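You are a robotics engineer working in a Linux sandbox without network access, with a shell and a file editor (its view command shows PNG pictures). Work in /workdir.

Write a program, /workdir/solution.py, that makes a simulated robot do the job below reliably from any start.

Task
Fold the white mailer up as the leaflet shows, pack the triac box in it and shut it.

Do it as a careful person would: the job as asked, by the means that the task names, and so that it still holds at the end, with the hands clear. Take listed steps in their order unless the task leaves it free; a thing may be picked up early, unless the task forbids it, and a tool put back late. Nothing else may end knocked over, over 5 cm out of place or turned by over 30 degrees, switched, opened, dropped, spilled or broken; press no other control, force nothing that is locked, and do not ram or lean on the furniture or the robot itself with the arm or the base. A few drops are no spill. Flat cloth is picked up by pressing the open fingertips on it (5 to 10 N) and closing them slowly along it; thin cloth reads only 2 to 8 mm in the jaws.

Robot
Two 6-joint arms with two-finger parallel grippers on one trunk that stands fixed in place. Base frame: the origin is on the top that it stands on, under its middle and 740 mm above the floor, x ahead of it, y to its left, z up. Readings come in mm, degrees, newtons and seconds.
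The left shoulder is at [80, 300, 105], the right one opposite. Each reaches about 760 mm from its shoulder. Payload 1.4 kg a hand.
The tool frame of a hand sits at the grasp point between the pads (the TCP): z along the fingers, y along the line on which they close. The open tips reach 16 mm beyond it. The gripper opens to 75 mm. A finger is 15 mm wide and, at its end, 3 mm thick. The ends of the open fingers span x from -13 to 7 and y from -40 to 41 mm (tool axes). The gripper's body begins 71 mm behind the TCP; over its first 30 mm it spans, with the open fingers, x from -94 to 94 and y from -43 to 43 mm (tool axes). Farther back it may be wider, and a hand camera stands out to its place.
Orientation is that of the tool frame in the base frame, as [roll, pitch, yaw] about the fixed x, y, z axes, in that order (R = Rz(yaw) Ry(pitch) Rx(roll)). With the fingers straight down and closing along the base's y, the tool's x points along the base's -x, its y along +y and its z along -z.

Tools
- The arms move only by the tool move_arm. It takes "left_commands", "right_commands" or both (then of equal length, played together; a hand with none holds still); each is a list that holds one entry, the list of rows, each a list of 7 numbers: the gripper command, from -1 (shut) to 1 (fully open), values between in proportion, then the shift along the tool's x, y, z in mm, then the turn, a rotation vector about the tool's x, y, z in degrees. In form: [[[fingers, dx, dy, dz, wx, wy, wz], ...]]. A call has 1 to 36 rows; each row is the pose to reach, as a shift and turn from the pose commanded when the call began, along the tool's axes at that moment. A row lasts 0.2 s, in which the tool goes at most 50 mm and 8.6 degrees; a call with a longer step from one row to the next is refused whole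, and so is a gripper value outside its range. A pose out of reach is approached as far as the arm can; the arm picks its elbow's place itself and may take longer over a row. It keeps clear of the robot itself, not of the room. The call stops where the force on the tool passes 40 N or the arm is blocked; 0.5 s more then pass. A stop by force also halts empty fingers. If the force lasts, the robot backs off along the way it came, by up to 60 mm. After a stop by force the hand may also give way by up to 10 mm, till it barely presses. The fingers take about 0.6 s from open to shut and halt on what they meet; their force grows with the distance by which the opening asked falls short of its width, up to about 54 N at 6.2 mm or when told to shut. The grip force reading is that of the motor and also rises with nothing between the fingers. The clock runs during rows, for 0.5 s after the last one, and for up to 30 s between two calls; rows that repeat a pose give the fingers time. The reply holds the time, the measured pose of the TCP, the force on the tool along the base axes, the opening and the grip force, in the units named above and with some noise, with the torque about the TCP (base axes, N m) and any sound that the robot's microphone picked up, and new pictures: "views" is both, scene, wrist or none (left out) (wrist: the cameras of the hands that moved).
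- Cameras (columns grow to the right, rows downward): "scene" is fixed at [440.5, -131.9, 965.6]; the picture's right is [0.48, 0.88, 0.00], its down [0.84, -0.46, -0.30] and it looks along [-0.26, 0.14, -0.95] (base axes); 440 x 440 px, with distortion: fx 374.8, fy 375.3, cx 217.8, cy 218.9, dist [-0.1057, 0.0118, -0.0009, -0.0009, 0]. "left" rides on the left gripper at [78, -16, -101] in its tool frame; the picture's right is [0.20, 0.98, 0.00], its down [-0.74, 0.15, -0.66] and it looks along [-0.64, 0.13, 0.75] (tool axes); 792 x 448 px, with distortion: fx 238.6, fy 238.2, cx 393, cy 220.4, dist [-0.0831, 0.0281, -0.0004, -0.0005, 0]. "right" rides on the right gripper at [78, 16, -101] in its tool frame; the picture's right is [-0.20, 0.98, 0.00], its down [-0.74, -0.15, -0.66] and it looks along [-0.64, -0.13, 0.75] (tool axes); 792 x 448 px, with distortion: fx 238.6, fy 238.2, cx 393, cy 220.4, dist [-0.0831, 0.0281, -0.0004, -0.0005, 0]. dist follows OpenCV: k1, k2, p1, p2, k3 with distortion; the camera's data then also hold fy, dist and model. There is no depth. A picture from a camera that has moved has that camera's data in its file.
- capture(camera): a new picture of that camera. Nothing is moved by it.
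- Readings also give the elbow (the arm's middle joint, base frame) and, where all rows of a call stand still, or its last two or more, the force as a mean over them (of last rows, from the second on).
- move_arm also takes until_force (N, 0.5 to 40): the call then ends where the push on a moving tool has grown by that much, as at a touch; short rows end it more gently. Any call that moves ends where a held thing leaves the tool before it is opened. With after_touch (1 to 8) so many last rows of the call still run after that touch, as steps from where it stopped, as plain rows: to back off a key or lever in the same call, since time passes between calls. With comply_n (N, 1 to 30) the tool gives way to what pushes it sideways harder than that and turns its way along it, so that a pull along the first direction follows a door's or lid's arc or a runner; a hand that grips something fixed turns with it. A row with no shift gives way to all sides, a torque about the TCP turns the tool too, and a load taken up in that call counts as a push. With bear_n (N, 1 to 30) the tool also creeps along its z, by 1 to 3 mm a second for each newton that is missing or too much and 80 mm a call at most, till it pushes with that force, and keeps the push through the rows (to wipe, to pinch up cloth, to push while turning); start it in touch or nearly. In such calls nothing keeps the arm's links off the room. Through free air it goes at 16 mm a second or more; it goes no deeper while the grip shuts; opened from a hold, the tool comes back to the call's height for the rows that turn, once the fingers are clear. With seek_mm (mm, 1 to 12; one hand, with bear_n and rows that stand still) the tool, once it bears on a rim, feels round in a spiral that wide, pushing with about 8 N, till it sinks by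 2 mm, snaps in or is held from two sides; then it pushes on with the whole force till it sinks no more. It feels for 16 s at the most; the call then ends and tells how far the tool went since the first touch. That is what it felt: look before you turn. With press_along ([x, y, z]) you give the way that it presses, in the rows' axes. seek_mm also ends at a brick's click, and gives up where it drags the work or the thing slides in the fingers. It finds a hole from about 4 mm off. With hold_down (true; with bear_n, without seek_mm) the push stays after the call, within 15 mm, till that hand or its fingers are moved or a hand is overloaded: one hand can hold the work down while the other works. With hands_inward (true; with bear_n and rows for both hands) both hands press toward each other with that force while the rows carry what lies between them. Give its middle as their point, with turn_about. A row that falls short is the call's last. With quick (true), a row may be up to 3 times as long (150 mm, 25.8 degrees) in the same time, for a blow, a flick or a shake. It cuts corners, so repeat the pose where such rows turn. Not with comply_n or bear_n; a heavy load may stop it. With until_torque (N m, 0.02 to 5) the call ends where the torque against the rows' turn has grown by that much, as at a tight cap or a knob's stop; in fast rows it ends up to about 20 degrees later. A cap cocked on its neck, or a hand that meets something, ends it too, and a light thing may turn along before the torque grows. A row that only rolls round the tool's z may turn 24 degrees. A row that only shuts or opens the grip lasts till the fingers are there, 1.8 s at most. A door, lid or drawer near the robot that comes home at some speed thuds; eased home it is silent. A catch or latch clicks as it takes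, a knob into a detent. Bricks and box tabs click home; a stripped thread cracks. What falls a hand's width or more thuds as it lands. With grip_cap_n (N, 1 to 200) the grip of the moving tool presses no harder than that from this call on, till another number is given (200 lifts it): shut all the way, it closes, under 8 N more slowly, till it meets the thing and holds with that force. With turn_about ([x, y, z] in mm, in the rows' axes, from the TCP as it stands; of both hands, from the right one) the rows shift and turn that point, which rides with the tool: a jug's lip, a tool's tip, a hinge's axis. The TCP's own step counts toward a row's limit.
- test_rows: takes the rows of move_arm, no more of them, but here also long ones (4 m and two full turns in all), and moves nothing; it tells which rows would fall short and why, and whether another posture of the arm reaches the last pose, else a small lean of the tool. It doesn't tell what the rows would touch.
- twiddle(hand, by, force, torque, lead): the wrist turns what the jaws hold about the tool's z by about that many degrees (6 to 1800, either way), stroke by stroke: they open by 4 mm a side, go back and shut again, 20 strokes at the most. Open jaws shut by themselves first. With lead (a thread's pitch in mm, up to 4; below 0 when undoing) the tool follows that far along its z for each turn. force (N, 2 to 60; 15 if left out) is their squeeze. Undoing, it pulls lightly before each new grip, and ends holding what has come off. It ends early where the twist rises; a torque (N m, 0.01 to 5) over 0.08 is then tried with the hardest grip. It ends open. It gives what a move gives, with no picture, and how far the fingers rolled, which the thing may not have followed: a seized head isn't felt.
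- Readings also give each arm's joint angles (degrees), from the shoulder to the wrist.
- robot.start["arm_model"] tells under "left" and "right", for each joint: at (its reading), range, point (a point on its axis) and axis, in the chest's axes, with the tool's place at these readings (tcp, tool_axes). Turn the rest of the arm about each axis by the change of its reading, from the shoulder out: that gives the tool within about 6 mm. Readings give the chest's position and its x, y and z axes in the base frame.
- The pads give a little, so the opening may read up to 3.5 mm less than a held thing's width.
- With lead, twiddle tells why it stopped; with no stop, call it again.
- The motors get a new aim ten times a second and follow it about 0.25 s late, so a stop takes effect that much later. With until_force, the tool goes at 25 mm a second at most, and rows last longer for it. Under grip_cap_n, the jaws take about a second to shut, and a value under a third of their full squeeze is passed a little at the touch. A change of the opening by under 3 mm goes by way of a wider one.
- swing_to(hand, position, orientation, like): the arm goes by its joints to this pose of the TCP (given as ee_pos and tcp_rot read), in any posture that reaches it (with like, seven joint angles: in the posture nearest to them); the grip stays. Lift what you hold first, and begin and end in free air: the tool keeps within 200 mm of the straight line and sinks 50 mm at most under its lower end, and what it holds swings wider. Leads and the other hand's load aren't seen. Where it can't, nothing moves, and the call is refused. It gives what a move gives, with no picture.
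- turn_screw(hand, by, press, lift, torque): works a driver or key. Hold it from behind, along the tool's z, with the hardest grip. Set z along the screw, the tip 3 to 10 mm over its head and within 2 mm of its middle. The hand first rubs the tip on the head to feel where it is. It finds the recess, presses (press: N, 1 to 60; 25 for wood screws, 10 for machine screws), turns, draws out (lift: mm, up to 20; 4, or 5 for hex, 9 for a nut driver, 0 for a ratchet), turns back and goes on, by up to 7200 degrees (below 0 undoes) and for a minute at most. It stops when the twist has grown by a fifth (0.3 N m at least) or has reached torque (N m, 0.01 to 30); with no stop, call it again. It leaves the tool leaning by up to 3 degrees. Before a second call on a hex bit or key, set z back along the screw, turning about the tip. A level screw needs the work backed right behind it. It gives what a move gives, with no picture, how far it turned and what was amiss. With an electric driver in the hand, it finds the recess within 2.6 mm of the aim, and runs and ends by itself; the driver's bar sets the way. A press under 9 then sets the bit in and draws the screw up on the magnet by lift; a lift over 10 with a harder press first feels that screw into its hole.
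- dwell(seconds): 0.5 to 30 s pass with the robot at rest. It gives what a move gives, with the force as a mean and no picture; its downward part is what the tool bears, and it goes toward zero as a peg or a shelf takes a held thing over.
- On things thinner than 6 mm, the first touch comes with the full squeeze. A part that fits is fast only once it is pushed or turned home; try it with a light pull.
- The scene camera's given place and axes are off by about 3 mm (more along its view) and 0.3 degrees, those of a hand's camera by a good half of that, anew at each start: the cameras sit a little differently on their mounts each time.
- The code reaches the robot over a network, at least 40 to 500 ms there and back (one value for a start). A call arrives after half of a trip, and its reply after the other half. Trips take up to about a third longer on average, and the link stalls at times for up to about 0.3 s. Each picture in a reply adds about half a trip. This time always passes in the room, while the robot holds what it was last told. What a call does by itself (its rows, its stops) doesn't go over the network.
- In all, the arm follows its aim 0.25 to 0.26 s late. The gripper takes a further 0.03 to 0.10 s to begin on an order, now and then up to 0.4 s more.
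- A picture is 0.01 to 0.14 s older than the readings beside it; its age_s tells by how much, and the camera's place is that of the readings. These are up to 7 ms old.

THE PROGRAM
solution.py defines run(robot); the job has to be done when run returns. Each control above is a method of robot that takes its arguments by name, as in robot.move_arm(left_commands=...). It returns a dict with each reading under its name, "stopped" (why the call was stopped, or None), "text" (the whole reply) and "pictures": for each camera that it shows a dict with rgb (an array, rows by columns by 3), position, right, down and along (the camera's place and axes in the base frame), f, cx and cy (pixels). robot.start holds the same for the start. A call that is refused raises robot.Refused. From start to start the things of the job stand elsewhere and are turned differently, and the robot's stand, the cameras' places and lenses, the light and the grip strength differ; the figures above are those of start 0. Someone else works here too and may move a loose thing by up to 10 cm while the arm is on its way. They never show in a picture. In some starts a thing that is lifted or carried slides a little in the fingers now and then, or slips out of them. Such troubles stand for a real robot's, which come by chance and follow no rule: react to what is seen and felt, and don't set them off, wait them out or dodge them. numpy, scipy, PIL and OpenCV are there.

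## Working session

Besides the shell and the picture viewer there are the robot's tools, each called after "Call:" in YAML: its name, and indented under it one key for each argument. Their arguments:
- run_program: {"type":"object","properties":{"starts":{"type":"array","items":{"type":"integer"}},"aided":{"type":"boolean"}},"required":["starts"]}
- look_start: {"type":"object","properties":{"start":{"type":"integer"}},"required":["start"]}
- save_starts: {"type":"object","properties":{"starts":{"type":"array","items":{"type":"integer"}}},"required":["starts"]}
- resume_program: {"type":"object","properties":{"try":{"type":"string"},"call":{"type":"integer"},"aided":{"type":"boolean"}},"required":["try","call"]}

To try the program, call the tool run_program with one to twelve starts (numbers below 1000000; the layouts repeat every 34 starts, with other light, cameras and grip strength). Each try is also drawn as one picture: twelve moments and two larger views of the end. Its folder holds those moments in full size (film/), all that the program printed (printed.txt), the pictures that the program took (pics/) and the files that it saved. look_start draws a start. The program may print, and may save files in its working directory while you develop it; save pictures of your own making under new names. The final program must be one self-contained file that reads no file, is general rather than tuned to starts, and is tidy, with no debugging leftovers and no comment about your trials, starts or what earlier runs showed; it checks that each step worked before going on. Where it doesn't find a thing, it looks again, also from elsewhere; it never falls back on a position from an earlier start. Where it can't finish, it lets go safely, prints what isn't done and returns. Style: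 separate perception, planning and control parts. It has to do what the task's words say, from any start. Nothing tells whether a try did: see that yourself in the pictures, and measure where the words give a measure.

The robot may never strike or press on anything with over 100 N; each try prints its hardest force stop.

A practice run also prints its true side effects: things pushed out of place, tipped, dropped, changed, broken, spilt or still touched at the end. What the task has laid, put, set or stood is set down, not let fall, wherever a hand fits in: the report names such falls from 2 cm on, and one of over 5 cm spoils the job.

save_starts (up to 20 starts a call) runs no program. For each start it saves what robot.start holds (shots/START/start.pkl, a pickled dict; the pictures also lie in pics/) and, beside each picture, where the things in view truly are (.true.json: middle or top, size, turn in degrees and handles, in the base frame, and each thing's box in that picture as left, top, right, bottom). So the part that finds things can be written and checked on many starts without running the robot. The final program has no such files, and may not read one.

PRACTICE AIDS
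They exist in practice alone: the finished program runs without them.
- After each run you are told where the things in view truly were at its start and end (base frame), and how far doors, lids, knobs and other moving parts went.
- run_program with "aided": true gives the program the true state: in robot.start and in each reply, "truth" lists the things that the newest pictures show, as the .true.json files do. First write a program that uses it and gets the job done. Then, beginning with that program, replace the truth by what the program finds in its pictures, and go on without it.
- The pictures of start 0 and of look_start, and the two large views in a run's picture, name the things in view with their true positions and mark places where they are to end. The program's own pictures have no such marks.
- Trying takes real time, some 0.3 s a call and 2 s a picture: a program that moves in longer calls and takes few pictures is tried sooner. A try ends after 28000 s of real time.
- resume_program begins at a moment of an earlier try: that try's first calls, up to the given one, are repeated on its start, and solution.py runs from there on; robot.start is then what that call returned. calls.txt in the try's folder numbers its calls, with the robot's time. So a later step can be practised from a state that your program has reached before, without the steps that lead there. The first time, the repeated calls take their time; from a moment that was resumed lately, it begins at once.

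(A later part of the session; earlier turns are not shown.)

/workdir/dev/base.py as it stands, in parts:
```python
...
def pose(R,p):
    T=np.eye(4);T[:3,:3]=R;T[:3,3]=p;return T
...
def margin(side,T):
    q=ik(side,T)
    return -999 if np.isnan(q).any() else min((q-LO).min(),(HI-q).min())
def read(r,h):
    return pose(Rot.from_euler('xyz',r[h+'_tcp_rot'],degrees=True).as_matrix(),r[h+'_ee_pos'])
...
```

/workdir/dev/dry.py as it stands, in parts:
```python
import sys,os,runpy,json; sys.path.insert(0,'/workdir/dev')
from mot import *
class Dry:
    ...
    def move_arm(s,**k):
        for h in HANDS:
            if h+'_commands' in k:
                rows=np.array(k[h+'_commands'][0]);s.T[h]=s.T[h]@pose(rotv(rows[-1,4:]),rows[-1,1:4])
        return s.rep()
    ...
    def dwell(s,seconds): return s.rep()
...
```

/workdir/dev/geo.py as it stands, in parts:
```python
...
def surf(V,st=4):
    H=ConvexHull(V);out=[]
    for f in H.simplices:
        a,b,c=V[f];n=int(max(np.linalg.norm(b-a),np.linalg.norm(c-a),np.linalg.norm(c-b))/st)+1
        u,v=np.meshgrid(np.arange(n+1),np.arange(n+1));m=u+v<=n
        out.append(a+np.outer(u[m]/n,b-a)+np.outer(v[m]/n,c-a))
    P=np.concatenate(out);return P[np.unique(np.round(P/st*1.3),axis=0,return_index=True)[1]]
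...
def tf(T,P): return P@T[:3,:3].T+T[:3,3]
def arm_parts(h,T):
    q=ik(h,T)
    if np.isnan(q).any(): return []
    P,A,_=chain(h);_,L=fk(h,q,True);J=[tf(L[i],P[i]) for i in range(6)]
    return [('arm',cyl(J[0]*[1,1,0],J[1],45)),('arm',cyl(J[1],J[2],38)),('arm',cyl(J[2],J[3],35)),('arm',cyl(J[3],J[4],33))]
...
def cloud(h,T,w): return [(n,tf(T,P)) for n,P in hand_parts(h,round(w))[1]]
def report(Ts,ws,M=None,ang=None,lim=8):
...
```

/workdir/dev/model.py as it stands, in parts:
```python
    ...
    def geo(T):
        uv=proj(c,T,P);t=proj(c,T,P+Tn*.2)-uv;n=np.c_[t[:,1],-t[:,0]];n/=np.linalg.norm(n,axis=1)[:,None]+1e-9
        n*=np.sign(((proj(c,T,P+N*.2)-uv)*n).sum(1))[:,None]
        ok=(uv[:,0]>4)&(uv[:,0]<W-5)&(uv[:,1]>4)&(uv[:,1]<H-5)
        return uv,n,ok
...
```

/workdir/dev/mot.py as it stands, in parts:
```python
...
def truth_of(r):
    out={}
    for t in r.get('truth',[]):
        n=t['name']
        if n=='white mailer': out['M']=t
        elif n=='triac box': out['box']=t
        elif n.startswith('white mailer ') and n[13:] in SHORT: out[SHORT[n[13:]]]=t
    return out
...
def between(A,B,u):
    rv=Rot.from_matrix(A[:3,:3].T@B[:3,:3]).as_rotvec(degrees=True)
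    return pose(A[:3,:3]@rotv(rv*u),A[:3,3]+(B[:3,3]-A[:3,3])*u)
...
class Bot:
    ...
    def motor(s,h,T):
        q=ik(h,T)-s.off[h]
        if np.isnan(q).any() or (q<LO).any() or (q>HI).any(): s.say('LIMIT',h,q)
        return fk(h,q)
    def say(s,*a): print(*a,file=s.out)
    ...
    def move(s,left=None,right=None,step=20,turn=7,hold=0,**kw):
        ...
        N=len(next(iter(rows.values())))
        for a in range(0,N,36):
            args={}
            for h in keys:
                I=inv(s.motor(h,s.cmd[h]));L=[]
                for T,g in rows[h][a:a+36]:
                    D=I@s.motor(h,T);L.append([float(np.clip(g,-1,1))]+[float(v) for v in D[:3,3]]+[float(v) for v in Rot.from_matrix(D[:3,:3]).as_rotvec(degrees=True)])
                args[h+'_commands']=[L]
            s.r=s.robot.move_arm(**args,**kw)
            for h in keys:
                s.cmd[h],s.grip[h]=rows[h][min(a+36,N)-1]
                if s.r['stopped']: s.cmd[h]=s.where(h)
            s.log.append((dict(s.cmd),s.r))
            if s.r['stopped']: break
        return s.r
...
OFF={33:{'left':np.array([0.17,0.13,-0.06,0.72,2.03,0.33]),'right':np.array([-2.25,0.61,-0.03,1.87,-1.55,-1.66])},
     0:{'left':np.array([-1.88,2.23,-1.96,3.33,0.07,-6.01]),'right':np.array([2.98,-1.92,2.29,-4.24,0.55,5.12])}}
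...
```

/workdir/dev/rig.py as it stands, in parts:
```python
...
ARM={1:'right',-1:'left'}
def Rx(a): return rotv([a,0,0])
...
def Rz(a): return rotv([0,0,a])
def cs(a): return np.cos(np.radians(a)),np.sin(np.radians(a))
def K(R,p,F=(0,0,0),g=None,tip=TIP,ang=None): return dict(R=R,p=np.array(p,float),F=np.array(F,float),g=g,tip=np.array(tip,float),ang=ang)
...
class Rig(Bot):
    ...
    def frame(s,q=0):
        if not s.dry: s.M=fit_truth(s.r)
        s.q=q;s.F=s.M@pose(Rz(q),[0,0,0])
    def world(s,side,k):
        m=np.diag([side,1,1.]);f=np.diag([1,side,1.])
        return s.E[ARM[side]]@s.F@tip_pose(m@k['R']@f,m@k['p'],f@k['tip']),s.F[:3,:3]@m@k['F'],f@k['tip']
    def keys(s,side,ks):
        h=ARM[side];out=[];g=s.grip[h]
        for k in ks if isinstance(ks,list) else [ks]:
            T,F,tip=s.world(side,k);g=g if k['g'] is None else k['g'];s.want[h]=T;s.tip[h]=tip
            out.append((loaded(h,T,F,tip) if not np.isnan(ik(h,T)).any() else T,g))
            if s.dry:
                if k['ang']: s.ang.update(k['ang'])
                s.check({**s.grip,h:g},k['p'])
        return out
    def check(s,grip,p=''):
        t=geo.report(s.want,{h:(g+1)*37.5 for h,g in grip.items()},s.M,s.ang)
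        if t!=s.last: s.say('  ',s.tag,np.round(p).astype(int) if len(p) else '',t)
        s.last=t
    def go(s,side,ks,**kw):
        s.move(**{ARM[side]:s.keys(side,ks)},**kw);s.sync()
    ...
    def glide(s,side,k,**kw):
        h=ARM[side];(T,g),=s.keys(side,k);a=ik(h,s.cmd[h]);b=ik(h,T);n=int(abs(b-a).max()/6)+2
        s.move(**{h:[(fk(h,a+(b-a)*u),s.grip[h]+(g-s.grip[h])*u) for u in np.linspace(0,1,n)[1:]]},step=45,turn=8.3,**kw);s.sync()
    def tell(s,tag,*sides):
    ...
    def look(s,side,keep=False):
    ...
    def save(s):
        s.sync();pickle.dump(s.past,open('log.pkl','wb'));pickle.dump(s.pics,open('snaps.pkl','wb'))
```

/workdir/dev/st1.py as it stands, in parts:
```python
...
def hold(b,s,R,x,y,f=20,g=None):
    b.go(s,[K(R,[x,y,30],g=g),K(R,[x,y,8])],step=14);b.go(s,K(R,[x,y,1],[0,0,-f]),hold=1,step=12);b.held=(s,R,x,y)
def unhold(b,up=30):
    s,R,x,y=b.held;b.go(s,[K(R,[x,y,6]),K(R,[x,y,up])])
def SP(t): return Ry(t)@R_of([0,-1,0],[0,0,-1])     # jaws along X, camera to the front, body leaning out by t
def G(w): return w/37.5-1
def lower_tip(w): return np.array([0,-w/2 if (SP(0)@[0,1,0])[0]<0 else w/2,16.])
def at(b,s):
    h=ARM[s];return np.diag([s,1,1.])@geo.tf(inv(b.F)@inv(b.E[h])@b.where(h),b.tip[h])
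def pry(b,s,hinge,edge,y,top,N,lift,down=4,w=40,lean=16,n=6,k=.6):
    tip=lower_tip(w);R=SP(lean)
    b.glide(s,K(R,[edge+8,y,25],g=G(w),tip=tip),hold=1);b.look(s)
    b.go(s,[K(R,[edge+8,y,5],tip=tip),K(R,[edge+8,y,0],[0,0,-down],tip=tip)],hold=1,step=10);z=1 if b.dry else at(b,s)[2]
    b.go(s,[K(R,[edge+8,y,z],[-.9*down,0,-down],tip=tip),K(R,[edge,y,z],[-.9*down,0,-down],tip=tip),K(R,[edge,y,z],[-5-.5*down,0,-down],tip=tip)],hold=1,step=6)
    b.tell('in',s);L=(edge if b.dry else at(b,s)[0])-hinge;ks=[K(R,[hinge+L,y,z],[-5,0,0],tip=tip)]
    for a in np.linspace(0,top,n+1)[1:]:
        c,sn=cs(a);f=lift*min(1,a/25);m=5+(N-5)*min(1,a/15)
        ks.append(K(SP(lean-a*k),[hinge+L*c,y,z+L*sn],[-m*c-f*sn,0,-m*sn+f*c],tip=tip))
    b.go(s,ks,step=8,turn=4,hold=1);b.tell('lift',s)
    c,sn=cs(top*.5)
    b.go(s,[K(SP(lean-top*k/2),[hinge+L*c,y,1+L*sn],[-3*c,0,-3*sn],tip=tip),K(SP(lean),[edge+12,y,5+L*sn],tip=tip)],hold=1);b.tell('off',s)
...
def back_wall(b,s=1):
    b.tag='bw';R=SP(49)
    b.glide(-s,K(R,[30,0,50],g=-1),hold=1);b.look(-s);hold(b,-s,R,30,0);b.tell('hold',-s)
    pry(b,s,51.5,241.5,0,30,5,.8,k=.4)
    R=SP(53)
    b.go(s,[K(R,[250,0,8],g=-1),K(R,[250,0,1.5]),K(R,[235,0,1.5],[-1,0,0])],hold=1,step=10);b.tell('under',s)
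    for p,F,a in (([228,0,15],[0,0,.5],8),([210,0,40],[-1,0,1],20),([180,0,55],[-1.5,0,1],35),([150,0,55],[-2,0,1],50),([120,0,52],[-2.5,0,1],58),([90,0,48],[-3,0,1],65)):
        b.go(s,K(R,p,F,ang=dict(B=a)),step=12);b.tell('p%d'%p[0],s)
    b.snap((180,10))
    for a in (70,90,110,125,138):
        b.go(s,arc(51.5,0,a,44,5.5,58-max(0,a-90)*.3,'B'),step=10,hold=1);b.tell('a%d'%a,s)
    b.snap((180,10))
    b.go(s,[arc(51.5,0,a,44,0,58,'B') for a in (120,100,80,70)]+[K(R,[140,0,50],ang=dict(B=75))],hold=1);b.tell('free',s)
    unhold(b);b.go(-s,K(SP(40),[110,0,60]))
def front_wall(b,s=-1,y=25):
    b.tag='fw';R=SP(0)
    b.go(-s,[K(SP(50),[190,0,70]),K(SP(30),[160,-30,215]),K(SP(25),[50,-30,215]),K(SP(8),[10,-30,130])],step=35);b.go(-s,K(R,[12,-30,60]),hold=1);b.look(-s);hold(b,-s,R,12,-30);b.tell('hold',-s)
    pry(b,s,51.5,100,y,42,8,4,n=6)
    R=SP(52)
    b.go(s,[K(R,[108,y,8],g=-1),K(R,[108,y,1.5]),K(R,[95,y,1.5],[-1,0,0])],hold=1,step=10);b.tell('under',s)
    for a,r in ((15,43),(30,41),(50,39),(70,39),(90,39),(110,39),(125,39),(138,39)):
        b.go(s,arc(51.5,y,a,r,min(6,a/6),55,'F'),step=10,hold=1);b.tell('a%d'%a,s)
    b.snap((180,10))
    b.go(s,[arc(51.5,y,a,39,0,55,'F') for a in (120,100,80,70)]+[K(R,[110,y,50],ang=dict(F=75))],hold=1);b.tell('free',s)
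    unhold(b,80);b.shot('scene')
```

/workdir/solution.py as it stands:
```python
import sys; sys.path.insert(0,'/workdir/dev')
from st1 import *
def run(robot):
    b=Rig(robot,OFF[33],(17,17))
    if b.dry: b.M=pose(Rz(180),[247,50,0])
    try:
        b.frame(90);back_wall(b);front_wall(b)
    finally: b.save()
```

```bash
cd /workdir; ls runs/021_start33; sed -n '48,56p' runs/021_start33/calls.txt | cut -c1-420; tail -3 runs/021_start33/printed.txt | cut -c1-300
```

```text
calls.txt
film
film.png
fit019.png
fit023.png
fit045.png
fit049.png
log.pkl
out.txt
pics
printed.txt
snaps.pkl
solution.py
48 99.8 s move_arm
49 100.1 s capture
50 102.6 s move_arm
51 103.8 s move_arm
52 105.4 s move_arm
53 107.5 s move_arm
54 109.5 s move_arm
55 112.0 s move_arm
56 113.6 s move_arm
```

```bash
cd /workdir; ls runs/021_start33/film runs/021_start33/pics; python - <<'E'
import sys; sys.path.insert(0,'/workdir/dev')
from rig import *
L=pickle.load(open('runs/021_start33/log.pkl','rb'))
for i in (47,49,50,51):
    cmd,g,a=L[i][:3]
    print(i,ik('left',cmd['left']),ik('right',cmd['right']),geo.report(cmd,{h:(g[h]+1)*37.5 for h in g}))
E
```

```text
runs/021_start33/film:
00_41s.png
01_41s.png
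02_54s.png
03_60s.png
04_72s.png
05_78s.png
06_92s.png
07_98s.png
08_110s.png
09_117s.png
10_127s.png
11_127s.png

runs/021_start33/pics:
024_scene.json
024_scene.png
026_left.json
026_left.png
031_right.json
031_right.png
060_right.json
060_right.png
065_left.json
065_left.png
085_scene.json
085_scene.png
47 [ 21.9   1.2 123.5  48.6  75.5  25. ] [59.4 37.2 91.2 57.  93.8 56.8] r.fing-table -25
49 [ 21.5   4.6 127.8  42.2  76.4  24.3] [59.4 37.2 91.2 57.  93.8 56.8] r.fing-table -25
50 [ 24.1   4.6 126.   38.2  70.3  27.5] [59.4 37.2 91.2 57.  93.8 56.8] r.fing-table -25 HANDS 17
51 [ 38.2  14.4 104.8  57.3  89.9  41.8] [59.4 37.2 91.2 57.  93.8 56.8] r.fing-table -25 HANDS 0
```

View /workdir/runs/021_start33/fit049.png

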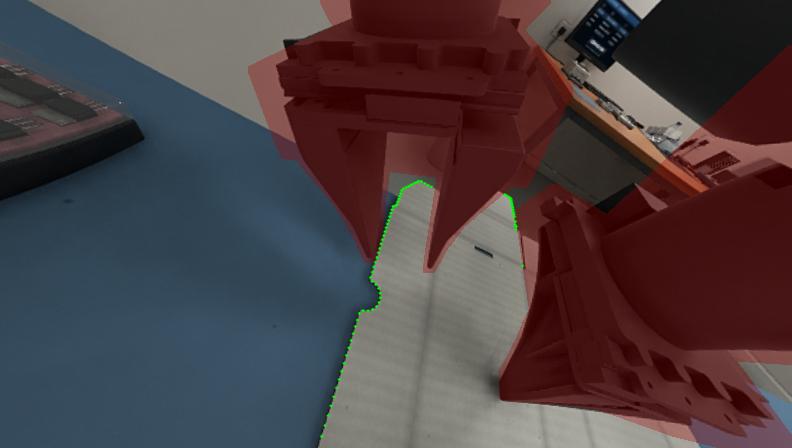

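```bash
cd /workdir/dev; python - <<'E'
s=open('mot.py').read()
s=s.replace("            s.r=s.robot.move_arm(**args,**kw)\n","            s.r=s.robot.move_arm(**args,**kw)\n            open('replies.txt','a').write('#%d %s\\n'%(getattr(s,'n',0)+len(s.log)+1,s.r.get('text','')))\n")
open('mot.py','w').write(s)
s=open('rig.py').read()
s=s.replace("s.check({**s.grip,h:g},k['p'])","s.check({**s.grip,h:g},k['p'],{**s.cmd,h:out[-1][0]})")
s=s.replace("def check(s,grip,p=''):\n        t=geo.report(s.want,{h:(g+1)*37.5 for h,g in grip.items()},s.M,s.ang)\n",
"def check(s,grip,p,cmd):\n        w={h:(g+1)*37.5 for h,g in grip.items()};t=geo.report(s.want,w,s.M,s.ang)\n        import re;t+=''.join(' cmd:'+x for x in re.findall(r'HANDS \\d+|.-post \\d+|.\\.lim',geo.report(cmd,w)))\n")
open('rig.py','w').write(s)
s=open('st1.py').read()
s=s.replace("    b.go(s,ks,step=8,turn=4,hold=1);b.tell('lift',s)\n","    for k_ in ks[1:]: b.go(s,k_,step=8,turn=4);b.tell('lift',s)\n")
s=s.replace("    for a in np.linspace(0,top,n+1)[1:]:\n        c,sn=cs(a);f=lift*min(1,a/25)","    b.go(s,ks[0])\n    for a in np.linspace(0,top,n+1)[1:]:\n        c,sn=cs(a);f=lift*min(1,a/25)")
s=s.replace("pry(b,s,51.5,241.5,0,30,5,.8,k=.4)","pry(b,s,51.5,241.5,0,30,7,1.2,k=.4)").replace("pry(b,s,51.5,100,y,42,8,4,n=6)","pry(b,s,51.5,100,y,34,8,4,n=5,k=0,w=25,lean=20)")
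s=s.replace("b.tag='fw';R=SP(0)","b.tag='fw';R=SP(8)")
open('st1.py','w').write(s)
E
python dry.py 33
```

```text
bw [30  0  1] l.fing[base+7 F+7]
under [228   0  15] l.fing[base+7 F+7] r.fing[T+3]
p180 [150   0  55] l.fing[base+7 F+7]
p120 [90  0 48] l.fing[base+7 F+7] r.body[L+7 lw+7]
p90 [70  0 42] l.fing[base+7 F+7]
fw [160 -30 215] r.lim[ 26. -12.  97.  81.  63.  30.] cmd:r.lim
fw [ 12 -30   8] r.body[L+4]
```

Call:
resume_program:
  try: "017_start33"
  call: 17
  aided: true

```text
start 33: the program ran to its end; ended at 138 s after 59 calls; force stops 0; side effects: none; picture: runs/022_start33/film.png
truly, at the start (base frame, mm): white mailer middle [252.0, -7.0, 2.0], turned 89.0 degrees; triac box middle [228.0, 252.0, 14.0], turned -118.0 degrees; white mailer inside top [248.0, -7.0, 3.0], turned 89.0 degrees; white mailer right inner wall middle [256.0, 159.0, 2.0], turned to 0.0 degrees (shut 90.0, open 0.0); white mailer left inner wall middle [248.0, -174.0, 2.0], turned to 0.0 degrees (shut 90.0, open 0.0); white mailer left front ear middle [324.0, -116.0, 2.0], turned to -0.0 degrees (shut 90.0, open 0.0); white mailer right front ear middle [329.0, 98.0, 2.0], turned to -0.0 degrees (shut 90.0, open 0.0); white mailer left wall top middle [249.0, -147.0, 2.0], turned to -0.0 degrees (shut 90.0, open 0.0); white mailer right wall top middle [256.0, 132.0, 2.0], turned to 0.0 degrees (shut 90.0, open 0.0); white mailer left outer wall middle [249.0, -120.0, 2.0], turned to -0.0 degrees (shut 90.0, open 0.0); white mailer right outer wall middle [255.0, 105.0, 2.0], turned to -0.0 degrees (shut 90.0, open 0.0); white mailer left back ear middle [175.0, -112.0, 2.0], turned to 0.0 degrees (shut 90.0, open 0.0); white mailer right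 back ear middle [181.0, 102.0, 2.0], turned to 0.0 degrees (shut 90.0, open 0.0); white mailer front wall middle [327.0, -9.0, 2.0], turned to 0.0 degrees (shut 90.0, open 0.0); white mailer right lid wing middle [104.0, 91.0, 2.0], turned to 0.0 degrees (shut 90.0, open 0.0); white mailer left lid wing middle [99.0, -98.0, 2.0], turned to 0.0 degrees (shut 90.0, open 0.0)
truly, at the end (base frame, mm): white mailer middle [248.0, 59.0, 2.0], turned -177.0 degrees; triac box middle [231.0, 360.0, 14.0], turned -180.0 degrees; white mailer inside top [248.0, 55.0, 3.0], turned -177.0 degrees; white mailer front wall middle [245.0, 134.0, 2.0], turned to 0.4 degrees (shut 90.0, open 0.0); white mailer left front ear middle [352.0, 138.0, 2.0], turned to 0.6 degrees (shut 90.0, open 0.0); white mailer back wall middle [252.0, -17.0, 2.0], turned to 0.3 degrees (shut 90.0, open 0.0); white mailer right outer wall middle [136.0, 54.0, 2.0], turned to 1.0 degrees (shut 90.0, open 0.0); white mailer right back ear middle [145.0, -20.0, 2.0], turned to 0.2 degrees (shut 90.0, open 0.0); white mailer right wall top middle [108.0, 53.0, 2.0], turned to 0.0 degrees (shut 90.0, open 0.0); white mailer right front ear middle [138.0, 128.0, 2.0], turned to 0.5 degrees (shut 90.0, open 0.0); white mailer left outer wall middle [360.0, 64.0, 2.0], turned to 0.8 degrees (shut 90.0, open 0.0); white mailer right inner wall middle [82.0, 51.0, 3.0], turned to -0.0 degrees (shut 90.0, open 0.0); white mailer lid middle [255.0, -90.0, 2.0], turned to 0.1 degrees (shut 90.0, open 0.0); white mailer left back ear middle [358.0, -10.0, 2.0], turned to 0.3 degrees (shut 90.0, open 0.0); white mailer right lid wing middle [161.0, -96.0, 2.0], turned to 0.4 degrees (shut 90.0, open 0.0); white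 mailer left wall top middle [388.0, 65.0, 2.0], turned to -0.0 degrees (shut 90.0, open 0.0)
truly, parts that move: white mailer right inner wall turns from 90 (shut) to 0 (open) degrees: 0 at the start, 0 to 0 on the way, -0 at the end; white mailer left inner wall turns from 90 (shut) to 0 (open) degrees: 0 at the start, 0 to 0 on the way, -0 at the end; white mailer left front ear turns from 90 (shut) to 0 (open) degrees: -0 at the start, -0 to 0.7 on the way, 0.6 at the end; white mailer right front ear turns from 90 (shut) to 0 (open) degrees: -0 at the start, -0 to 0.5 on the way, 0.5 at the end; white mailer left wall top turns from 90 (shut) to 0 (open) degrees: -0 at the start, -0 to -0 on the way, -0 at the end; white mailer right wall top turns from 90 (shut) to 0 (open) degrees: 0 at the start, 0 to 0 on the way, 0 at the end; white mailer left outer wall turns from 90 (shut) to 0 (open) degrees: -0 at the start, -0.1 to 0.8 on the way, 0.8 at the end; white mailer right outer wall turns from 90 (shut) to 0 (open) degrees: -0 at the start, -0 to 1.1 on the way, 1 at the end
```

```bash
cd /workdir; ./o
```

```text
01:10:35
look left 157 167 [-0.8 -1.2 -0.6]
hold #21 l[35 -1 -1] e[5 -1 -2] F[3 0 22] w0 M0,0,0°t0|  
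look right 164 212 [-3.6 -3.1 -2. ]
in #25 r[239 1 2] e[-3 1 0] F[6 0 2] w40 M0,0,0°t0|  
lift #27 r[238 1 16] e[0 1 -2] F[4 1 -1] w40 M0,0,0°t0| B2 L2  
lift #28 r[236 2 32] e[0 2 -2] F[6 -2 0] w40 M0,0,0°t0| B5 L6  
lift #29 r[213 1 51] e[-19 1 1] F[1 -1 -1] w40 M0,0,0°t0| B0 L0  
lift #30 r[197 9 70] e[-30 9 4] F[1 -2 -1] w40 M0,0,0°t0|  
lift #31 r[190 9 82] e[-32 9 1] F[1 0 -1] w40 M0,0,0°t0|  
lift #32 r[180 9 95] e[-33 9 0] F[0 1 -1] w40 M0,0,0°t0|  
off #33 r[252 2 51] e[-1 2 -2] F[0 -1 0] w40 M0,0,0°t0|  
under #34 r[241 1 2] e[6 1 0] F[11 1 4] w0 M0,0,0°t0|  
p228 #35 r[241 1 5] e[13 1 -10] F[9 1 -2] w0 M0,0,0°t0|  
p210 #36 r[239 2 18] e[29 2 -22] F[16 0 1] w0 M0,0,0°t0| L5  
p180 #37 r[183 0 48] e[3 0 -7] F[0 1 0] w0 M0,-6,1°t0| L0  
p150 #38 r[145 1 60] e[-5 1 5] F[0 -1 0] w0 M0,-6,1°t0|  
p120 #39 r[115 1 60] e[-5 1 8] F[0 0 0] w0 M0,-6,1°t0|  
p90 #40 r[85 1 59] e[-5 1 11] F[0 0 0] w0 M0,-6,1°t0|  
a70 #41 r[59 4 60] e[-10 4 18] F[1 1 1] w0 M0,-6,1°t0|  
a90 #42 r[49 1 54] e[-6 1 9] F[0 -1 0] w0 M0,-6,1°t0|  
a110 #43 r[33 2 48] e[-6 2 4] F[1 0 0] w0 M0,-6,1°t0|  
a125 #44 r[27 1 39] e[-2 1 0] F[1 -1 0] w0 M0,-6,1°t0|  
a138 #45 r[23 -1 27] e[1 -1 -7] F[1 -1 1] w0 M0,-6,1°t0|  
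free #46 r[140 0 48] e[0 0 -2] F[0 0 0] w0 M0,-6,1°t0|  
look right 207 229 [ 3.5 -0.8 -0.3]
hold #53 r[19 -33 1] e[7 -3 0] F[1 0 22] w0 M0,0,0°t0|  
look left 100 101 [-0.2  0.6 -1.9]
in #57 l[99 26 3] e[-1 1 1] F[7 -2 2] w25 M0,0,0°t0|  
lift #59 l[98 26 6] e[0 1 -2] F[5 2 -2] w25 M0,0,0°t0| F4  
lift #60 l[81 21 15] e[-17 -4 2] F[0 0 -1] w24 M0,0,0°t0| F1  
lift #61 l[77 22 16] e[-18 -3 -2] F[0 -1 -1] w24 M0,0,0°t0|  
lift #62 l[73 28 20] e[-20 3 -4] F[0 1 -1] w24 M0,0,0°t0|  
lift #63 l[73 28 20] e[-17 3 -8] F[1 0 0] w24 M0,0,0°t0|  
off #64 l[121 27 3] e[ 9 2 -16] F[-1 2 1] w24 M0,0,0°t0|  
under #65 l[107 27 1] e[12 2 0] F[7 1 7] w0 M0,0,0°t0|  
a15 #66 l[103 24 2] e[9 -1 -7] F[3 2 0] w0 M0,0,0°t0|  
a30 #67 l[99 22 9] e[11 -3 -10] F[6 0 -1] w0 M0,0,0°t0| F5  
a50 #68 l[80 19 28] e[1 -6 -1] F[1 0 0] w0 M0,1,0°t0| F0  
a70 #69 l[69 22 35] e[1 -3 -2] F[-1 -1 0] w0 M0,1,0°t0|  
a90 #70 l[59 20 33] e[4 -5 -7] F[1 1 0] w0 M0,1,0°t0|  
a110 #71 l[48 23 24] e[ 7 -2 -15] F[0 0 1] w0 M0,1,0°t0|  
a125 #72 l[42 24 15] e[10 -1 -21] F[0 0 1] w0 M0,1,0°t0|  
a138 #73 l[38 24 6] e[13 -1 -25] F[0 -2 0] w0 M0,1,0°t0|  
free #74 l[118 23 32] e[ 8 -2 -18] F[0 1 -1] w0 M0,1,0°t0|  
```

```bash
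cd /workdir; awk '/^#6[1-3] /,/^#64 /' runs/022_start33/replies.txt | cut -c1-260 | grep -v -E 'joint|elbow|torque|chest|right_' | head -40; grep -c . runs/022_start33/replies.txt; grep -i -E 'short|clear|near|itself' runs/022_start33/replies.txt | cut -c1-300 | head
```

```text
#61 clock: 115.0
left_ee_pos: [266.9, 129.3, 37.6]
left_tcp_rot: [-152.2, -0.8, -178.9]
left_force: [-1.2, 0.3, -0.9]
left_grip_width: 24.8
left_grasp_force: 0.1
left hand out of reach, approached as far as the arm can: row 1 (row 1: the arm would meet the other arm; short by 9.0 mm and 1.0 degrees)
#62 clock: 116.0
left_ee_pos: [272.7, 125.9, 41.4]
left_tcp_rot: [-151.7, 0.1, -178.6]
left_force: [0.5, 0.1, -0.7]
left_grip_width: 24.8
left_grasp_force: 0.1
left hand out of reach, approached as far as the arm can: row 1 (row 1: the arm would meet the other arm; short by 5.0 mm and 0.0 degrees)
#63 clock: 117.0
left_ee_pos: [272.8, 125.9, 41.5]
left_tcp_rot: [-151.7, 0.2, -178.6]
left_force: [0.1, 1.4, -0.3]
left_grip_width: 24.8
left_grasp_force: 0.0
left hand out of reach, approached as far as the arm can: row 1 (row 1: the arm would meet the other arm; short by 3.0 mm and 1.0 degrees)
#64 clock: 118.8
1084
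left hand out of reach, approached as far as the arm can: row 2 (row 2: the arm would meet the other arm; short by 5.0 mm and 1.0 degrees)
left hand out of reach, approached as far as the arm can: row 1 (row 1: the arm would meet the other arm; short by 9.0 mm and 1.0 degrees)
left hand out of reach, approached as far as the arm can: row 1 (row 1: the arm would meet the other arm; short by 5.0 mm and 0.0 degrees)
left hand out of reach, approached as far as the arm can: row 1 (row 1: the arm would meet the other arm; short by 3.0 mm and 1.0 degrees)
```

```bash
cd /workdir; cat > solution.py <<'E'
import sys; sys.path.insert(0,'/workdir/dev')
from st1 import *
import re
def trial(b,s,edge,y,lean,w,down,N,up,lift,step,wait):
    tip=lower_tip(w);R=SP(lean);h=ARM[s]
    b.go(s,[K(R,[edge+8,y,12],g=G(w),tip=tip),K(R,[edge+8,y,5],tip=tip),K(R,[edge+8,y,0],[0,0,-down],tip=tip)],hold=1,step=10);z=at(b,s)[2]
    b.go(s,[K(R,[edge+8,y,z],[-.9*down,0,-down],tip=tip),K(R,[edge,y,z],[-.9*down,0,-down],tip=tip),K(R,[edge,y,z],[-N-.5*down,0,-down],tip=tip)],hold=1,step=6);x=at(b,s)[0]
    L=x-51.5;ks=[K(R,[x,y,z],[-N,0,0],tip=tip)]
    for a in np.linspace(0,up,int(np.radians(up)*L/step)+2)[1:]:
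        c,sn=cs(a);f=lift*a/30;ks.append(K(R,[51.5+L*c,y,z+L*sn],[-N*c-f*sn,0,-N*sn+f*c],tip=tip))
    b.go(s,ks,step=50);out=[]
    for i in range(wait+1):
        t=truth_of(b.r);out.append('%.1f'%(t['B']['now']+t['L']['now']))
        if float(out[-1])<2 or i==wait or b.dry: break
        b.r=b.robot.dwell(seconds=1);b.log.append((dict(b.cmd),b.r))
    b.say('lean%d w%d dn%d N%d up%d st%d x%.1f'%(lean,w,down,N,up,step,x),*out)
    b.go(s,[K(R,[x,y,z+20],[-N/2,0,0],tip=tip),K(R,[edge+12,y,14],tip=tip)],step=20)
def envelope(b):
    rng=np.random.default_rng(1);D=[]
    for tr,rr in ((0,0),(10,0),(30,0),(50,0),(20,70),(20,-70)):
        b.go(1,K(SP(tr)@Rz(rr),[10,0,50],g=-1),hold=1)
        for i in range(14):
            R=Rx(rng.uniform(-25,10))@SP(rng.uniform(0,55))@Rz(rng.choice([0,0,70,-70]));y=rng.uniform(-60,60);z=rng.uniform(20,110)
            Ts=[b.world(-1,K(R,[x,y,z]))[0] for x in np.arange(210,-70,-8)]
            Ts=[T for T in Ts if margin('left',T)>3]
            if len(Ts)<20: continue
            I=inv(b.motor('left',b.cmd['left']));L=[]
            for T in Ts:
                E=I@b.motor('left',T);L.append([-1.]+[float(v) for v in E[:3,3]]+[float(v) for v in Rot.from_matrix(E[:3,:3]).as_rotvec(degrees=True)])
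            if b.dry: continue
            r=b.robot.test_rows(left_commands=[L]);b.log.append((dict(b.cmd),b.r))
            D.append((b.motor('right',b.cmd['right']),[b.motor('left',T) for T in Ts],r['text']))
    pickle.dump(D,open('env.pkl','wb'))
def run(robot):
    b=Rig(robot,OFF[33],(17,17))
    if b.dry: b.M=pose(Rz(180),[247,50,0])
    try:
        b.frame(90);s=1;R=SP(49)
        b.glide(-s,K(R,[30,0,50],g=-1),hold=1);b.look(-s);hold(b,-s,R,30,0,22)
        b.glide(s,K(SP(20),[247,0,25],g=G(40),tip=lower_tip(40)),hold=1);b.look(s)
        for lean,w,down,N,up,step,wait in ((15,40,4,3,9,10,8),(15,40,4,6,9,10,8),(28,30,4,3,9,10,8),(28,30,4,6,9,10,8),(42,20,6,6,9,10,8),(15,40,4,4,20,40,4),(28,30,4,4,20,40,4),(15,40,4,5,30,40,4),(28,30,4,5,30,40,4)):
            trial(b,s,241.5,0,lean,w,down,N,up,1.2,step,wait)
        b.tell('end',s);unhold(b);b.go(-1,K(SP(30),[210,0,90],g=-1));b.go(1,K(SP(20),[200,0,90]));envelope(b)
    finally: b.save()
E
python dev/dry.py 33 | head -5
```

```text
Traceback (most recent call last):
  File "/workdir/dev/dry.py", line 22, in <module>
    os.chdir('/tmp');runpy.run_path('/workdir/solution.py')['run'](Dry(int(sys.argv[1])))
                     ~~~~~~~~~~~~~~~~~~~~~~~~~~~~~~~~~~~~~~~~~~~~~^^^^^^^^^^^^^^^^^^^^^^^
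  File "/workdir/solution.py", line 42, in run
    trial(b,s,241.5,0,lean,w,down,N,up,1.2,step,wait)
    ~~~~~^^^^^^^^^^^^^^^^^^^^^^^^^^^^^^^^^^^^^^^^^^^^
  File "/workdir/solution.py", line 13, in trial
    t=truth_of(b.r);out.append('%.1f'%(t['B']['now']+t['L']['now']))
                                       ~^^^^^
KeyError: 'B'
```

Call:
resume_program:
  try: "017_start33"
  call: 17
  aided: true

```text
start 33: the program ran to its end; ended at 225 s after 162 calls; force stops 0; side effects: none; picture: runs/023_start33/film.png
truly, at the start (base frame, mm): white mailer middle [252.0, -7.0, 2.0], turned 89.0 degrees; triac box middle [228.0, 252.0, 14.0], turned -118.0 degrees; white mailer inside top [248.0, -7.0, 3.0], turned 89.0 degrees; white mailer right inner wall middle [256.0, 159.0, 2.0], turned to 0.0 degrees (shut 90.0, open 0.0); white mailer left inner wall middle [248.0, -174.0, 2.0], turned to 0.0 degrees (shut 90.0, open 0.0); white mailer left front ear middle [324.0, -116.0, 2.0], turned to -0.0 degrees (shut 90.0, open 0.0); white mailer right front ear middle [329.0, 98.0, 2.0], turned to -0.0 degrees (shut 90.0, open 0.0); white mailer left wall top middle [249.0, -147.0, 2.0], turned to -0.0 degrees (shut 90.0, open 0.0); white mailer right wall top middle [256.0, 132.0, 2.0], turned to 0.0 degrees (shut 90.0, open 0.0); white mailer left outer wall middle [249.0, -120.0, 2.0], turned to -0.0 degrees (shut 90.0, open 0.0); white mailer right outer wall middle [255.0, 105.0, 2.0], turned to -0.0 degrees (shut 90.0, open 0.0); white mailer left back ear middle [175.0, -112.0, 2.0], turned to 0.0 degrees (shut 90.0, open 0.0); white mailer right back ear middle [181.0, 102.0, 2.0], turned to 0.0 degrees (shut 90.0, open 0.0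); white mailer front wall middle [327.0, -9.0, 2.0], turned to 0.0 degrees (shut 90.0, open 0.0); white mailer right lid wing middle [104.0, 91.0, 2.0], turned to 0.0 degrees (shut 90.0, open 0.0); white mailer left lid wing middle [99.0, -98.0, 2.0], turned to 0.0 degrees (shut 90.0, open 0.0)
truly, at the end (base frame, mm): white mailer middle [248.0, 54.0, 2.0], turned -178.0 degrees; triac box middle [231.0, 360.0, 14.0], turned -180.0 degrees; white mailer inside top [248.0, 50.0, 3.0], turned -178.0 degrees; white mailer back wall middle [250.0, -22.0, 2.0], turned to 0.1 degrees (shut 90.0, open 0.0); white mailer front wall middle [245.0, 129.0, 2.0], turned to 0.2 degrees (shut 90.0, open 0.0); white mailer right outer wall middle [135.0, 50.0, 2.0], turned to 0.1 degrees (shut 90.0, open 0.0); white mailer right back ear middle [143.0, -24.0, 2.0], turned to 0.0 degrees (shut 90.0, open 0.0); white mailer left outer wall middle [360.0, 58.0, 2.0], turned to 0.1 degrees (shut 90.0, open 0.0); white mailer left back ear middle [357.0, -16.0, 2.0], turned to 0.0 degrees (shut 90.0, open 0.0); white mailer lid middle [253.0, -95.0, 2.0], turned to -0.1 degrees (shut 90.0, open 0.0); white mailer right wall top middle [108.0, 49.0, 2.0], turned to -0.0 degrees (shut 90.0, open 0.0); white mailer right front ear middle [138.0, 124.0, 2.0], turned to 0.1 degrees (shut 90.0, open 0.0); white mailer left front ear middle [352.0, 132.0, 2.0], turned to 0.1 degrees (shut 90.0, open 0.0); white mailer left wall top middle [387.0, 59.0, 2.0], turned to -0.0 degrees (shut 90.0, open 0.0); white mailer right lid wing middle [159.0, -100.0, 2.0], turned to 0.4 degrees (shut 90.0, open 0.0); white mailer right inner wall middle [81.0, 48.0, 2.0], turned to -0.0 degrees (shut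 90.0, open 0.0)
truly, parts that move: white mailer right inner wall turns from 90 (shut) to 0 (open) degrees: 0 at the start, 0 to 0 on the way, -0 at the end; white mailer left inner wall turns from 90 (shut) to 0 (open) degrees: 0 at the start, 0 to 0 on the way, -0 at the end; white mailer left front ear turns from 90 (shut) to 0 (open) degrees: -0 at the start, -0 to 0.1 on the way, 0.1 at the end; white mailer right front ear turns from 90 (shut) to 0 (open) degrees: -0 at the start, -0 to 0.1 on the way, 0.1 at the end; white mailer left wall top turns from 90 (shut) to 0 (open) degrees: -0 at the start, -0 to -0 on the way, -0 at the end; white mailer right wall top turns from 90 (shut) to 0 (open) degrees: 0 at the start, 0 to 0 on the way, -0 at the end; white mailer left outer wall turns from 90 (shut) to 0 (open) degrees: -0 at the start, -0.1 to 0.1 on the way, 0.1 at the end; white mailer right outer wall turns from 90 (shut) to 0 (open) degrees: -0 at the start, -0 to 0.1 on the way, 0.1 at the end
```

```bash
cd /workdir; ./o; python - <<'E'
import pickle,glob
D=pickle.load(open(sorted(glob.glob('runs/*/env.pkl'))[-1],'rb'));print(len(D));print(D[0][2][:500])
E
```

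```text
01:18:15
look left 157 167 [-0.8 -1.2 -0.6]
look right 166 215 [-3.  -3.4 -1.7]
lean15 w40 dn4 N3 up9 st10 x239.1 9.0 9.2 9.3 9.3 9.3 9.3 9.3 9.3 9.4
lean15 w40 dn4 N6 up9 st10 x238.5 9.1 9.2 9.2 9.2 9.2 9.2 9.3 9.3 9.3
lean28 w30 dn4 N3 up9 st10 x239.7 0.4
lean28 w30 dn4 N6 up9 st10 x239.1 9.2 9.2 9.2 9.2 9.3 9.3 9.3 9.3 9.3
lean42 w20 dn6 N6 up9 st10 x239.1 -0.0
lean15 w40 dn4 N4 up20 st40 x238.8 1.0
lean28 w30 dn4 N4 up20 st40 x238.6 21.7 21.7 21.7 21.7 21.8
lean15 w40 dn4 N5 up30 st40 x238.9 -0.3
lean28 w30 dn4 N5 up30 st40 x239.5 0.0
end #87 r[252 1 15] e[-1 1 1] F[0 0 0] w29 M0,0,0°t0|  
LIMIT right [ 51.9   8.  115.9  38.7  78.2 121.2]
LIMIT right [ 51.9   8.  115.9  38.7  78.2 121.2]
LIMIT right [ 51.9   8.  115.9  38.7  78.2 121.2]
LIMIT right [ 51.9   8.  115.9  38.7  78.2 121.2]
LIMIT right [ 51.9   8.  115.9  38.7  78.2 121.2]
LIMIT right [ 51.9   8.  115.9  38.7  78.2 121.2]
LIMIT right [ 51.9   8.  115.9  38.7  78.2 121.2]
LIMIT right [ 51.9   8.  115.9  38.7  78.2 121.2]
LIMIT right [ 51.9   8.  115.9  38.7  78.2 121.2]
LIMIT right [ 51.9   8.  115.9  38.7  78.2 121.2]
LIMIT right [ 51.9   8.  115.9  38.7  78.2 121.2]
LIMIT right [ 51.9   8.  115.9  38.7  78.2 121.2]
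LIMIT right [ 51.9   8.  115.9  38.7  78.2 121.2]
LIMIT right [ 51.9   8.  115.9  38.7  78.2 121.2]
LIMIT right [ 51.9   8.  115.9  38.7  78.2 121.2]
LIMIT right [ 51.9   8.  115.9  38.7  78.2 121.2]
LIMIT right [ 51.9   8.  115.9  38.7  78.2 121.2]
83
left hand would fall short: row 31, 32, 33, 34, 35 (row 31: the arm would meet the other arm; short by 6.0 mm and 0.0 degrees; no clear posture reaches the last pose from here; it does with the tool turned by [-15.0, 0.0, 2.0] degrees about the base axes)
```

```bash
cd /workdir; cat > dev/env.py <<'E'
from rig import *
import re
from scipy.spatial import cKDTree
D=pickle.load(open(sorted(glob.glob('/workdir/runs/*/env.pkl'))[-1],'rb'))[:69]
def parts(h,T):
    out={}
    for n,P in geo.cloud(h,T,0): out.setdefault(n,[]).append(P)
    out['arm']=[geo.surf(V,10) for n,V in geo.arm_parts(h,T)]
    return {k:np.concatenate(v) for k,v in out.items()}
S=[]
for TR,Ts,txt in D:
    m=re.search(r'row (\d+): the arm would meet the other arm; short by ([\d.]+)',txt)
    if not m: print('--',txt[:100]);continue
    i=int(m[1])-1
    if i==0: continue
    T=between(Ts[i],Ts[i-1],min(1,float(m[2])/8));S.append((TR,T))
    A=parts('right',TR);B=parts('left',T);L=[]
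    for a in A:
        t=cKDTree(A[a])
        for c in B:
            d,j=t.query(B[c]);k=d.argmin();L.append((d[k],a,c,geo.tf(inv(TR),A[a][j[k]]),geo.tf(inv(T),B[c][k])))
    L.sort(key=lambda x:x[0]);print('%d %s-%s %s %s;'%(L[0][:3]+(L[0][3].astype(int),L[0][4].astype(int))),end=' ' if len(S)%2 else '\n')
pickle.dump(S,open('/workdir/dev/env_S.pkl','wb'))
E
cd dev; python env.py | sed 's/  */ /g'
```

```text
0 fing-fing [-63 9 -37] [ 6 -22 -44]; 0 body-fing [ -1 42 -54] [ 6 0 -54];
18 body-body [ -38 31 -137] [-94 -39 -51]; 0 body-cam [ -11 1 -137] [ 86 -36 -103];
16 body-body [-80 42 -50] [-76 -42 -55]; 0 body-fing [-26 25 -97] [-69 -20 -42];
18 body-body [-26 42 -50] [ 10 -43 -62]; 42 body-fing [ -43 31 -143] [-92 -22 -44];
1 body-fing [-36 42 -76] [-88 15 -43]; 7 body-tip [ 5 42 -50] [-15 -5 0];
26 body-fing [ -38 31 -114] [-92 18 -44]; 0 body-fing [ 9 37 -63] [-28 7 -9];
32 body-fing [ 9 42 -76] [-92 -9 -45]; 0 cam-fing [ 1 6 -129] [-93 -10 -54];
-- left hand would fall short: row 1, 2, 3, 4, 5, 6, 7, 8, 9, 10, 11, 12, 13, 14, 15, 16, 17, 18, 19, 2
-- every row is in reach
0 fing-tip [-46 -5 -27] [1 5 0]; 0 fing-fing [-68 18 -38] [-43 -20 -54];
28 body-body [-71 42 -50] [-82 -43 -54]; -- every row is in reach
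1 body-body [-36 42 -62] [ 4 -43 -62];
0 fing-fing [-46 20 -44] [ 6 3 -32]; 1 body-body [-80 42 -50] [-70 -42 -57];
-- left hand would fall short: row 1, 2, 3, 4, 5, 23, 24, 25, 26, 27, 28, 29, 30, 31, 32, 33, 34, 35 (r
-- left hand would fall short: row 1, 2, 3, 4, 5, 6, 7, 8, 9, 10, 11, 12, 13, 14, 15, 16, 17, 18, 19, 2
1 body-fing [-30 42 -50] [ 6 -7 -9]; 2 body-body [-65 42 -57] [-62 -39 -50];
0 fing-body [-11 22 -45] [ 0 -24 -51]; -- every row is in reach
0 fing-body [-87 20 -44] [-57 13 -50];
0 fing-body [-11 19 -39] [-53 -13 -51]; 0 fing-tip [-46 -8 -27] [-4 3 -5];
-- every row is in reach
0 body-body [-30 28 -85] [-94 37 -70]; -- every row is in reach
-- every row is in reach
12 body-cam [ -43 31 -143] [ 90 -24 -88];
-- every row is in reach
-- every row is in reach
0 body-cam [-62 25 -97] [ 62 -30 -104]; -- every row is in reach
-- every row is in reach
-- every row is in reach
-- every row is in reach
-- every row is in reach
-- every row is in reach
-- every row is in reach
-- every row is in reach
-- every row is in reach
-- left hand would fall short: row 1, 2, 3, 4 (row 1: the arm would meet the robot's body; short by 24.
-- every row is in reach
-- every row is in reach
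0 body-cam [-43 31 -97] [ 63 -20 -105];
-- every row is in reach
-- every row is in reach
-- every row is in reach
0 fing-body [ -4 19 -54] [ 0 20 -50]; 0 body-cam [ -33 30 -114] [ 80 -36 -102];
-- every row is in reach
-- every row is in reach
-- every row is in reach
1 body-fing [ -3 43 -51] [-32 -9 -18]; -- every row is in reach
-- left hand would fall short: row 14, 15, 25, 26, 27, 28, 29, 30, 31, 32, 33, 34, 35 (row 14: the arm 
-- every row is in reach
-- every row is in reach
-- every row is in reach
-- left hand would fall short: row 9, 10, 11, 12, 13, 14, 15, 16, 17, 18, 19, 20, 21, 22, 23, 24, 25, 2
0 body-fing [ -8 35 -80] [-87 21 -43];
```

```bash
cd /workdir; cat > dev/env.py <<'E'
from rig import *
import re
from scipy.spatial import cKDTree
D=pickle.load(open(sorted(glob.glob('/workdir/runs/*/env.pkl'))[-1],'rb'))[:69]
def parts(h,T):
    c=geo.cloud(h,T,0);return {'fing':np.concatenate([P for n,P in c[:10]]),'plate':c[10][1],'cyl':c[11][1],'cam':c[12][1],'arm':np.concatenate([geo.surf(V,10) for n,V in geo.arm_parts(h,T)])}
for n,(TR,Ts,txt) in enumerate(D):
    m=re.search(r'\(row (\d+): the arm would meet the other arm; short by ([\d.]+)',txt)
    if not m and 'every' not in txt: continue
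    if m:
        i=int(m[1])-1;T=between(Ts[i],Ts[i-1],min(1,float(m[2])/8))
    else: T=Ts[-1]
    A=parts('right',TR);B=parts('left',T);L=[]
    for a in A:
        t=cKDTree(A[a])
        for c in B:
            if 'fing' not in (a,c): L.append((t.query(B[c])[0].min(),a,c))
    L.sort()
    if m or n%3==0: print(n,'hit' if m else 'free',len(Ts),i if m else '',' '.join('%d:%s-%s'%l for l in L[:3]))
E
cd dev; python env.py; grep -A14 -E '^#(88|89|90|91|92|106|121) ' ../runs/023*/replies.txt | grep -E '#|ee_pos|reach|stop' | cut -c1-150 | head -24
```

```text
0 hit 35 30 0:plate-plate 0:plate-cam 1:plate-cyl
1 hit 35 28 0:cyl-plate 0:plate-plate 1:plate-cyl
2 hit 29 11 18:cyl-plate 24:plate-plate 33:arm-plate
3 hit 29 23 0:cyl-cam 1:plate-plate 5:arm-cam
4 hit 35 16 16:plate-plate 31:cyl-plate 34:plate-cyl
5 hit 35 24 1:cyl-plate 4:plate-plate 23:cyl-cyl
6 hit 35 15 18:plate-plate 32:plate-cyl 37:cyl-plate
7 hit 35 14 42:cyl-plate 44:arm-plate 69:plate-plate
8 hit 33 14 3:plate-plate 9:cyl-plate 36:cyl-cyl
9 hit 35 21 19:cyl-plate 32:plate-plate 38:cam-plate
10 hit 35 14 28:cyl-plate 41:plate-plate 44:arm-plate
11 hit 34 21 1:cyl-plate 23:arm-plate 26:plate-plate
12 hit 35 9 36:plate-plate 41:cam-plate 54:cyl-plate
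13 hit 35 28 0:plate-plate 1:cyl-plate 12:cam-plate
15 free 23  8:cam-cam 18:plate-plate 40:cam-plate
16 hit 35 30 0:arm-cam 0:plate-plate 1:cyl-cam
17 hit 35 27 0:cyl-plate 0:plate-plate 0:plate-cyl
18 hit 35 15 28:plate-plate 48:plate-cyl 48:cyl-plate
20 hit 35 19 1:plate-plate 12:plate-cyl 15:cyl-plate
21 hit 35 29 0:plate-plate 1:cyl-plate 5:plate-cyl
22 hit 35 21 1:plate-plate 20:plate-cyl 24:cyl-plate
25 hit 34 24 16:cyl-cam 17:arm-cam 21:plate-plate
26 hit 35 21 2:plate-plate 20:cyl-plate 24:plate-cyl
27 hit 35 27 0:plate-plate 0:plate-cyl 5:cyl-plate
29 hit 35 34 0:cyl-plate 0:plate-cyl 1:cyl-cyl
30 hit 35 26 0:cyl-plate 0:plate-plate 0:plate-cyl
31 hit 35 32 0:plate-plate 0:cyl-plate 6:plate-cyl
33 hit 35 22 0:cyl-plate 1:plate-plate 6:plate-cyl
36 hit 34 23 12:cyl-cam 13:arm-cam 28:plate-plate
39 hit 35 30 0:cyl-cam 6:plate-plate 12:plate-cam
42 free 34  0:plate-plate 13:cyl-cam 15:cyl-plate
45 free 29  14:plate-plate 25:cyl-plate 38:arm-plate
48 free 25  10:plate-cam 28:plate-plate 32:cyl-cam
51 free 35  22:plate-plate 37:cyl-plate 53:plate-cyl
52 hit 35 29 0:cyl-cam 6:arm-cam 12:plate-plate
54 free 35  0:plate-cyl 0:plate-plate 16:cyl-plate
56 hit 35 34 0:plate-plate 0:cyl-plate 2:plate-cyl
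57 hit 34 29 0:cyl-cam 5:plate-plate 18:plate-cam
60 free 35  1:plate-plate 5:cam-cam 29:plate-cam
61 hit 35 26 9:plate-plate 15:cam-plate 22:cyl-plate
66 free 35  0:plate-plate 1:cyl-plate 1:plate-cyl
68 hit 35 27 1:plate-plate 1:cam-cyl 8:cam-arm
#88 clock: 175.7
left_ee_pos: [242.3, 90.9, 43.4]
right_ee_pos: [257.6, -189.6, 34.3]
#89 clock: 178.5
left_ee_pos: [243.8, 265.4, 104.2]
right_ee_pos: [257.5, -189.8, 34.2]
#90 clock: 180.3
left_ee_pos: [243.8, 265.2, 104.2]
right_ee_pos: [253.3, -147.5, 101.5]
#91 clock: 183.3
left_ee_pos: [243.8, 265.3, 104.2]
right_ee_pos: [240.3, 52.4, 69.2]
```

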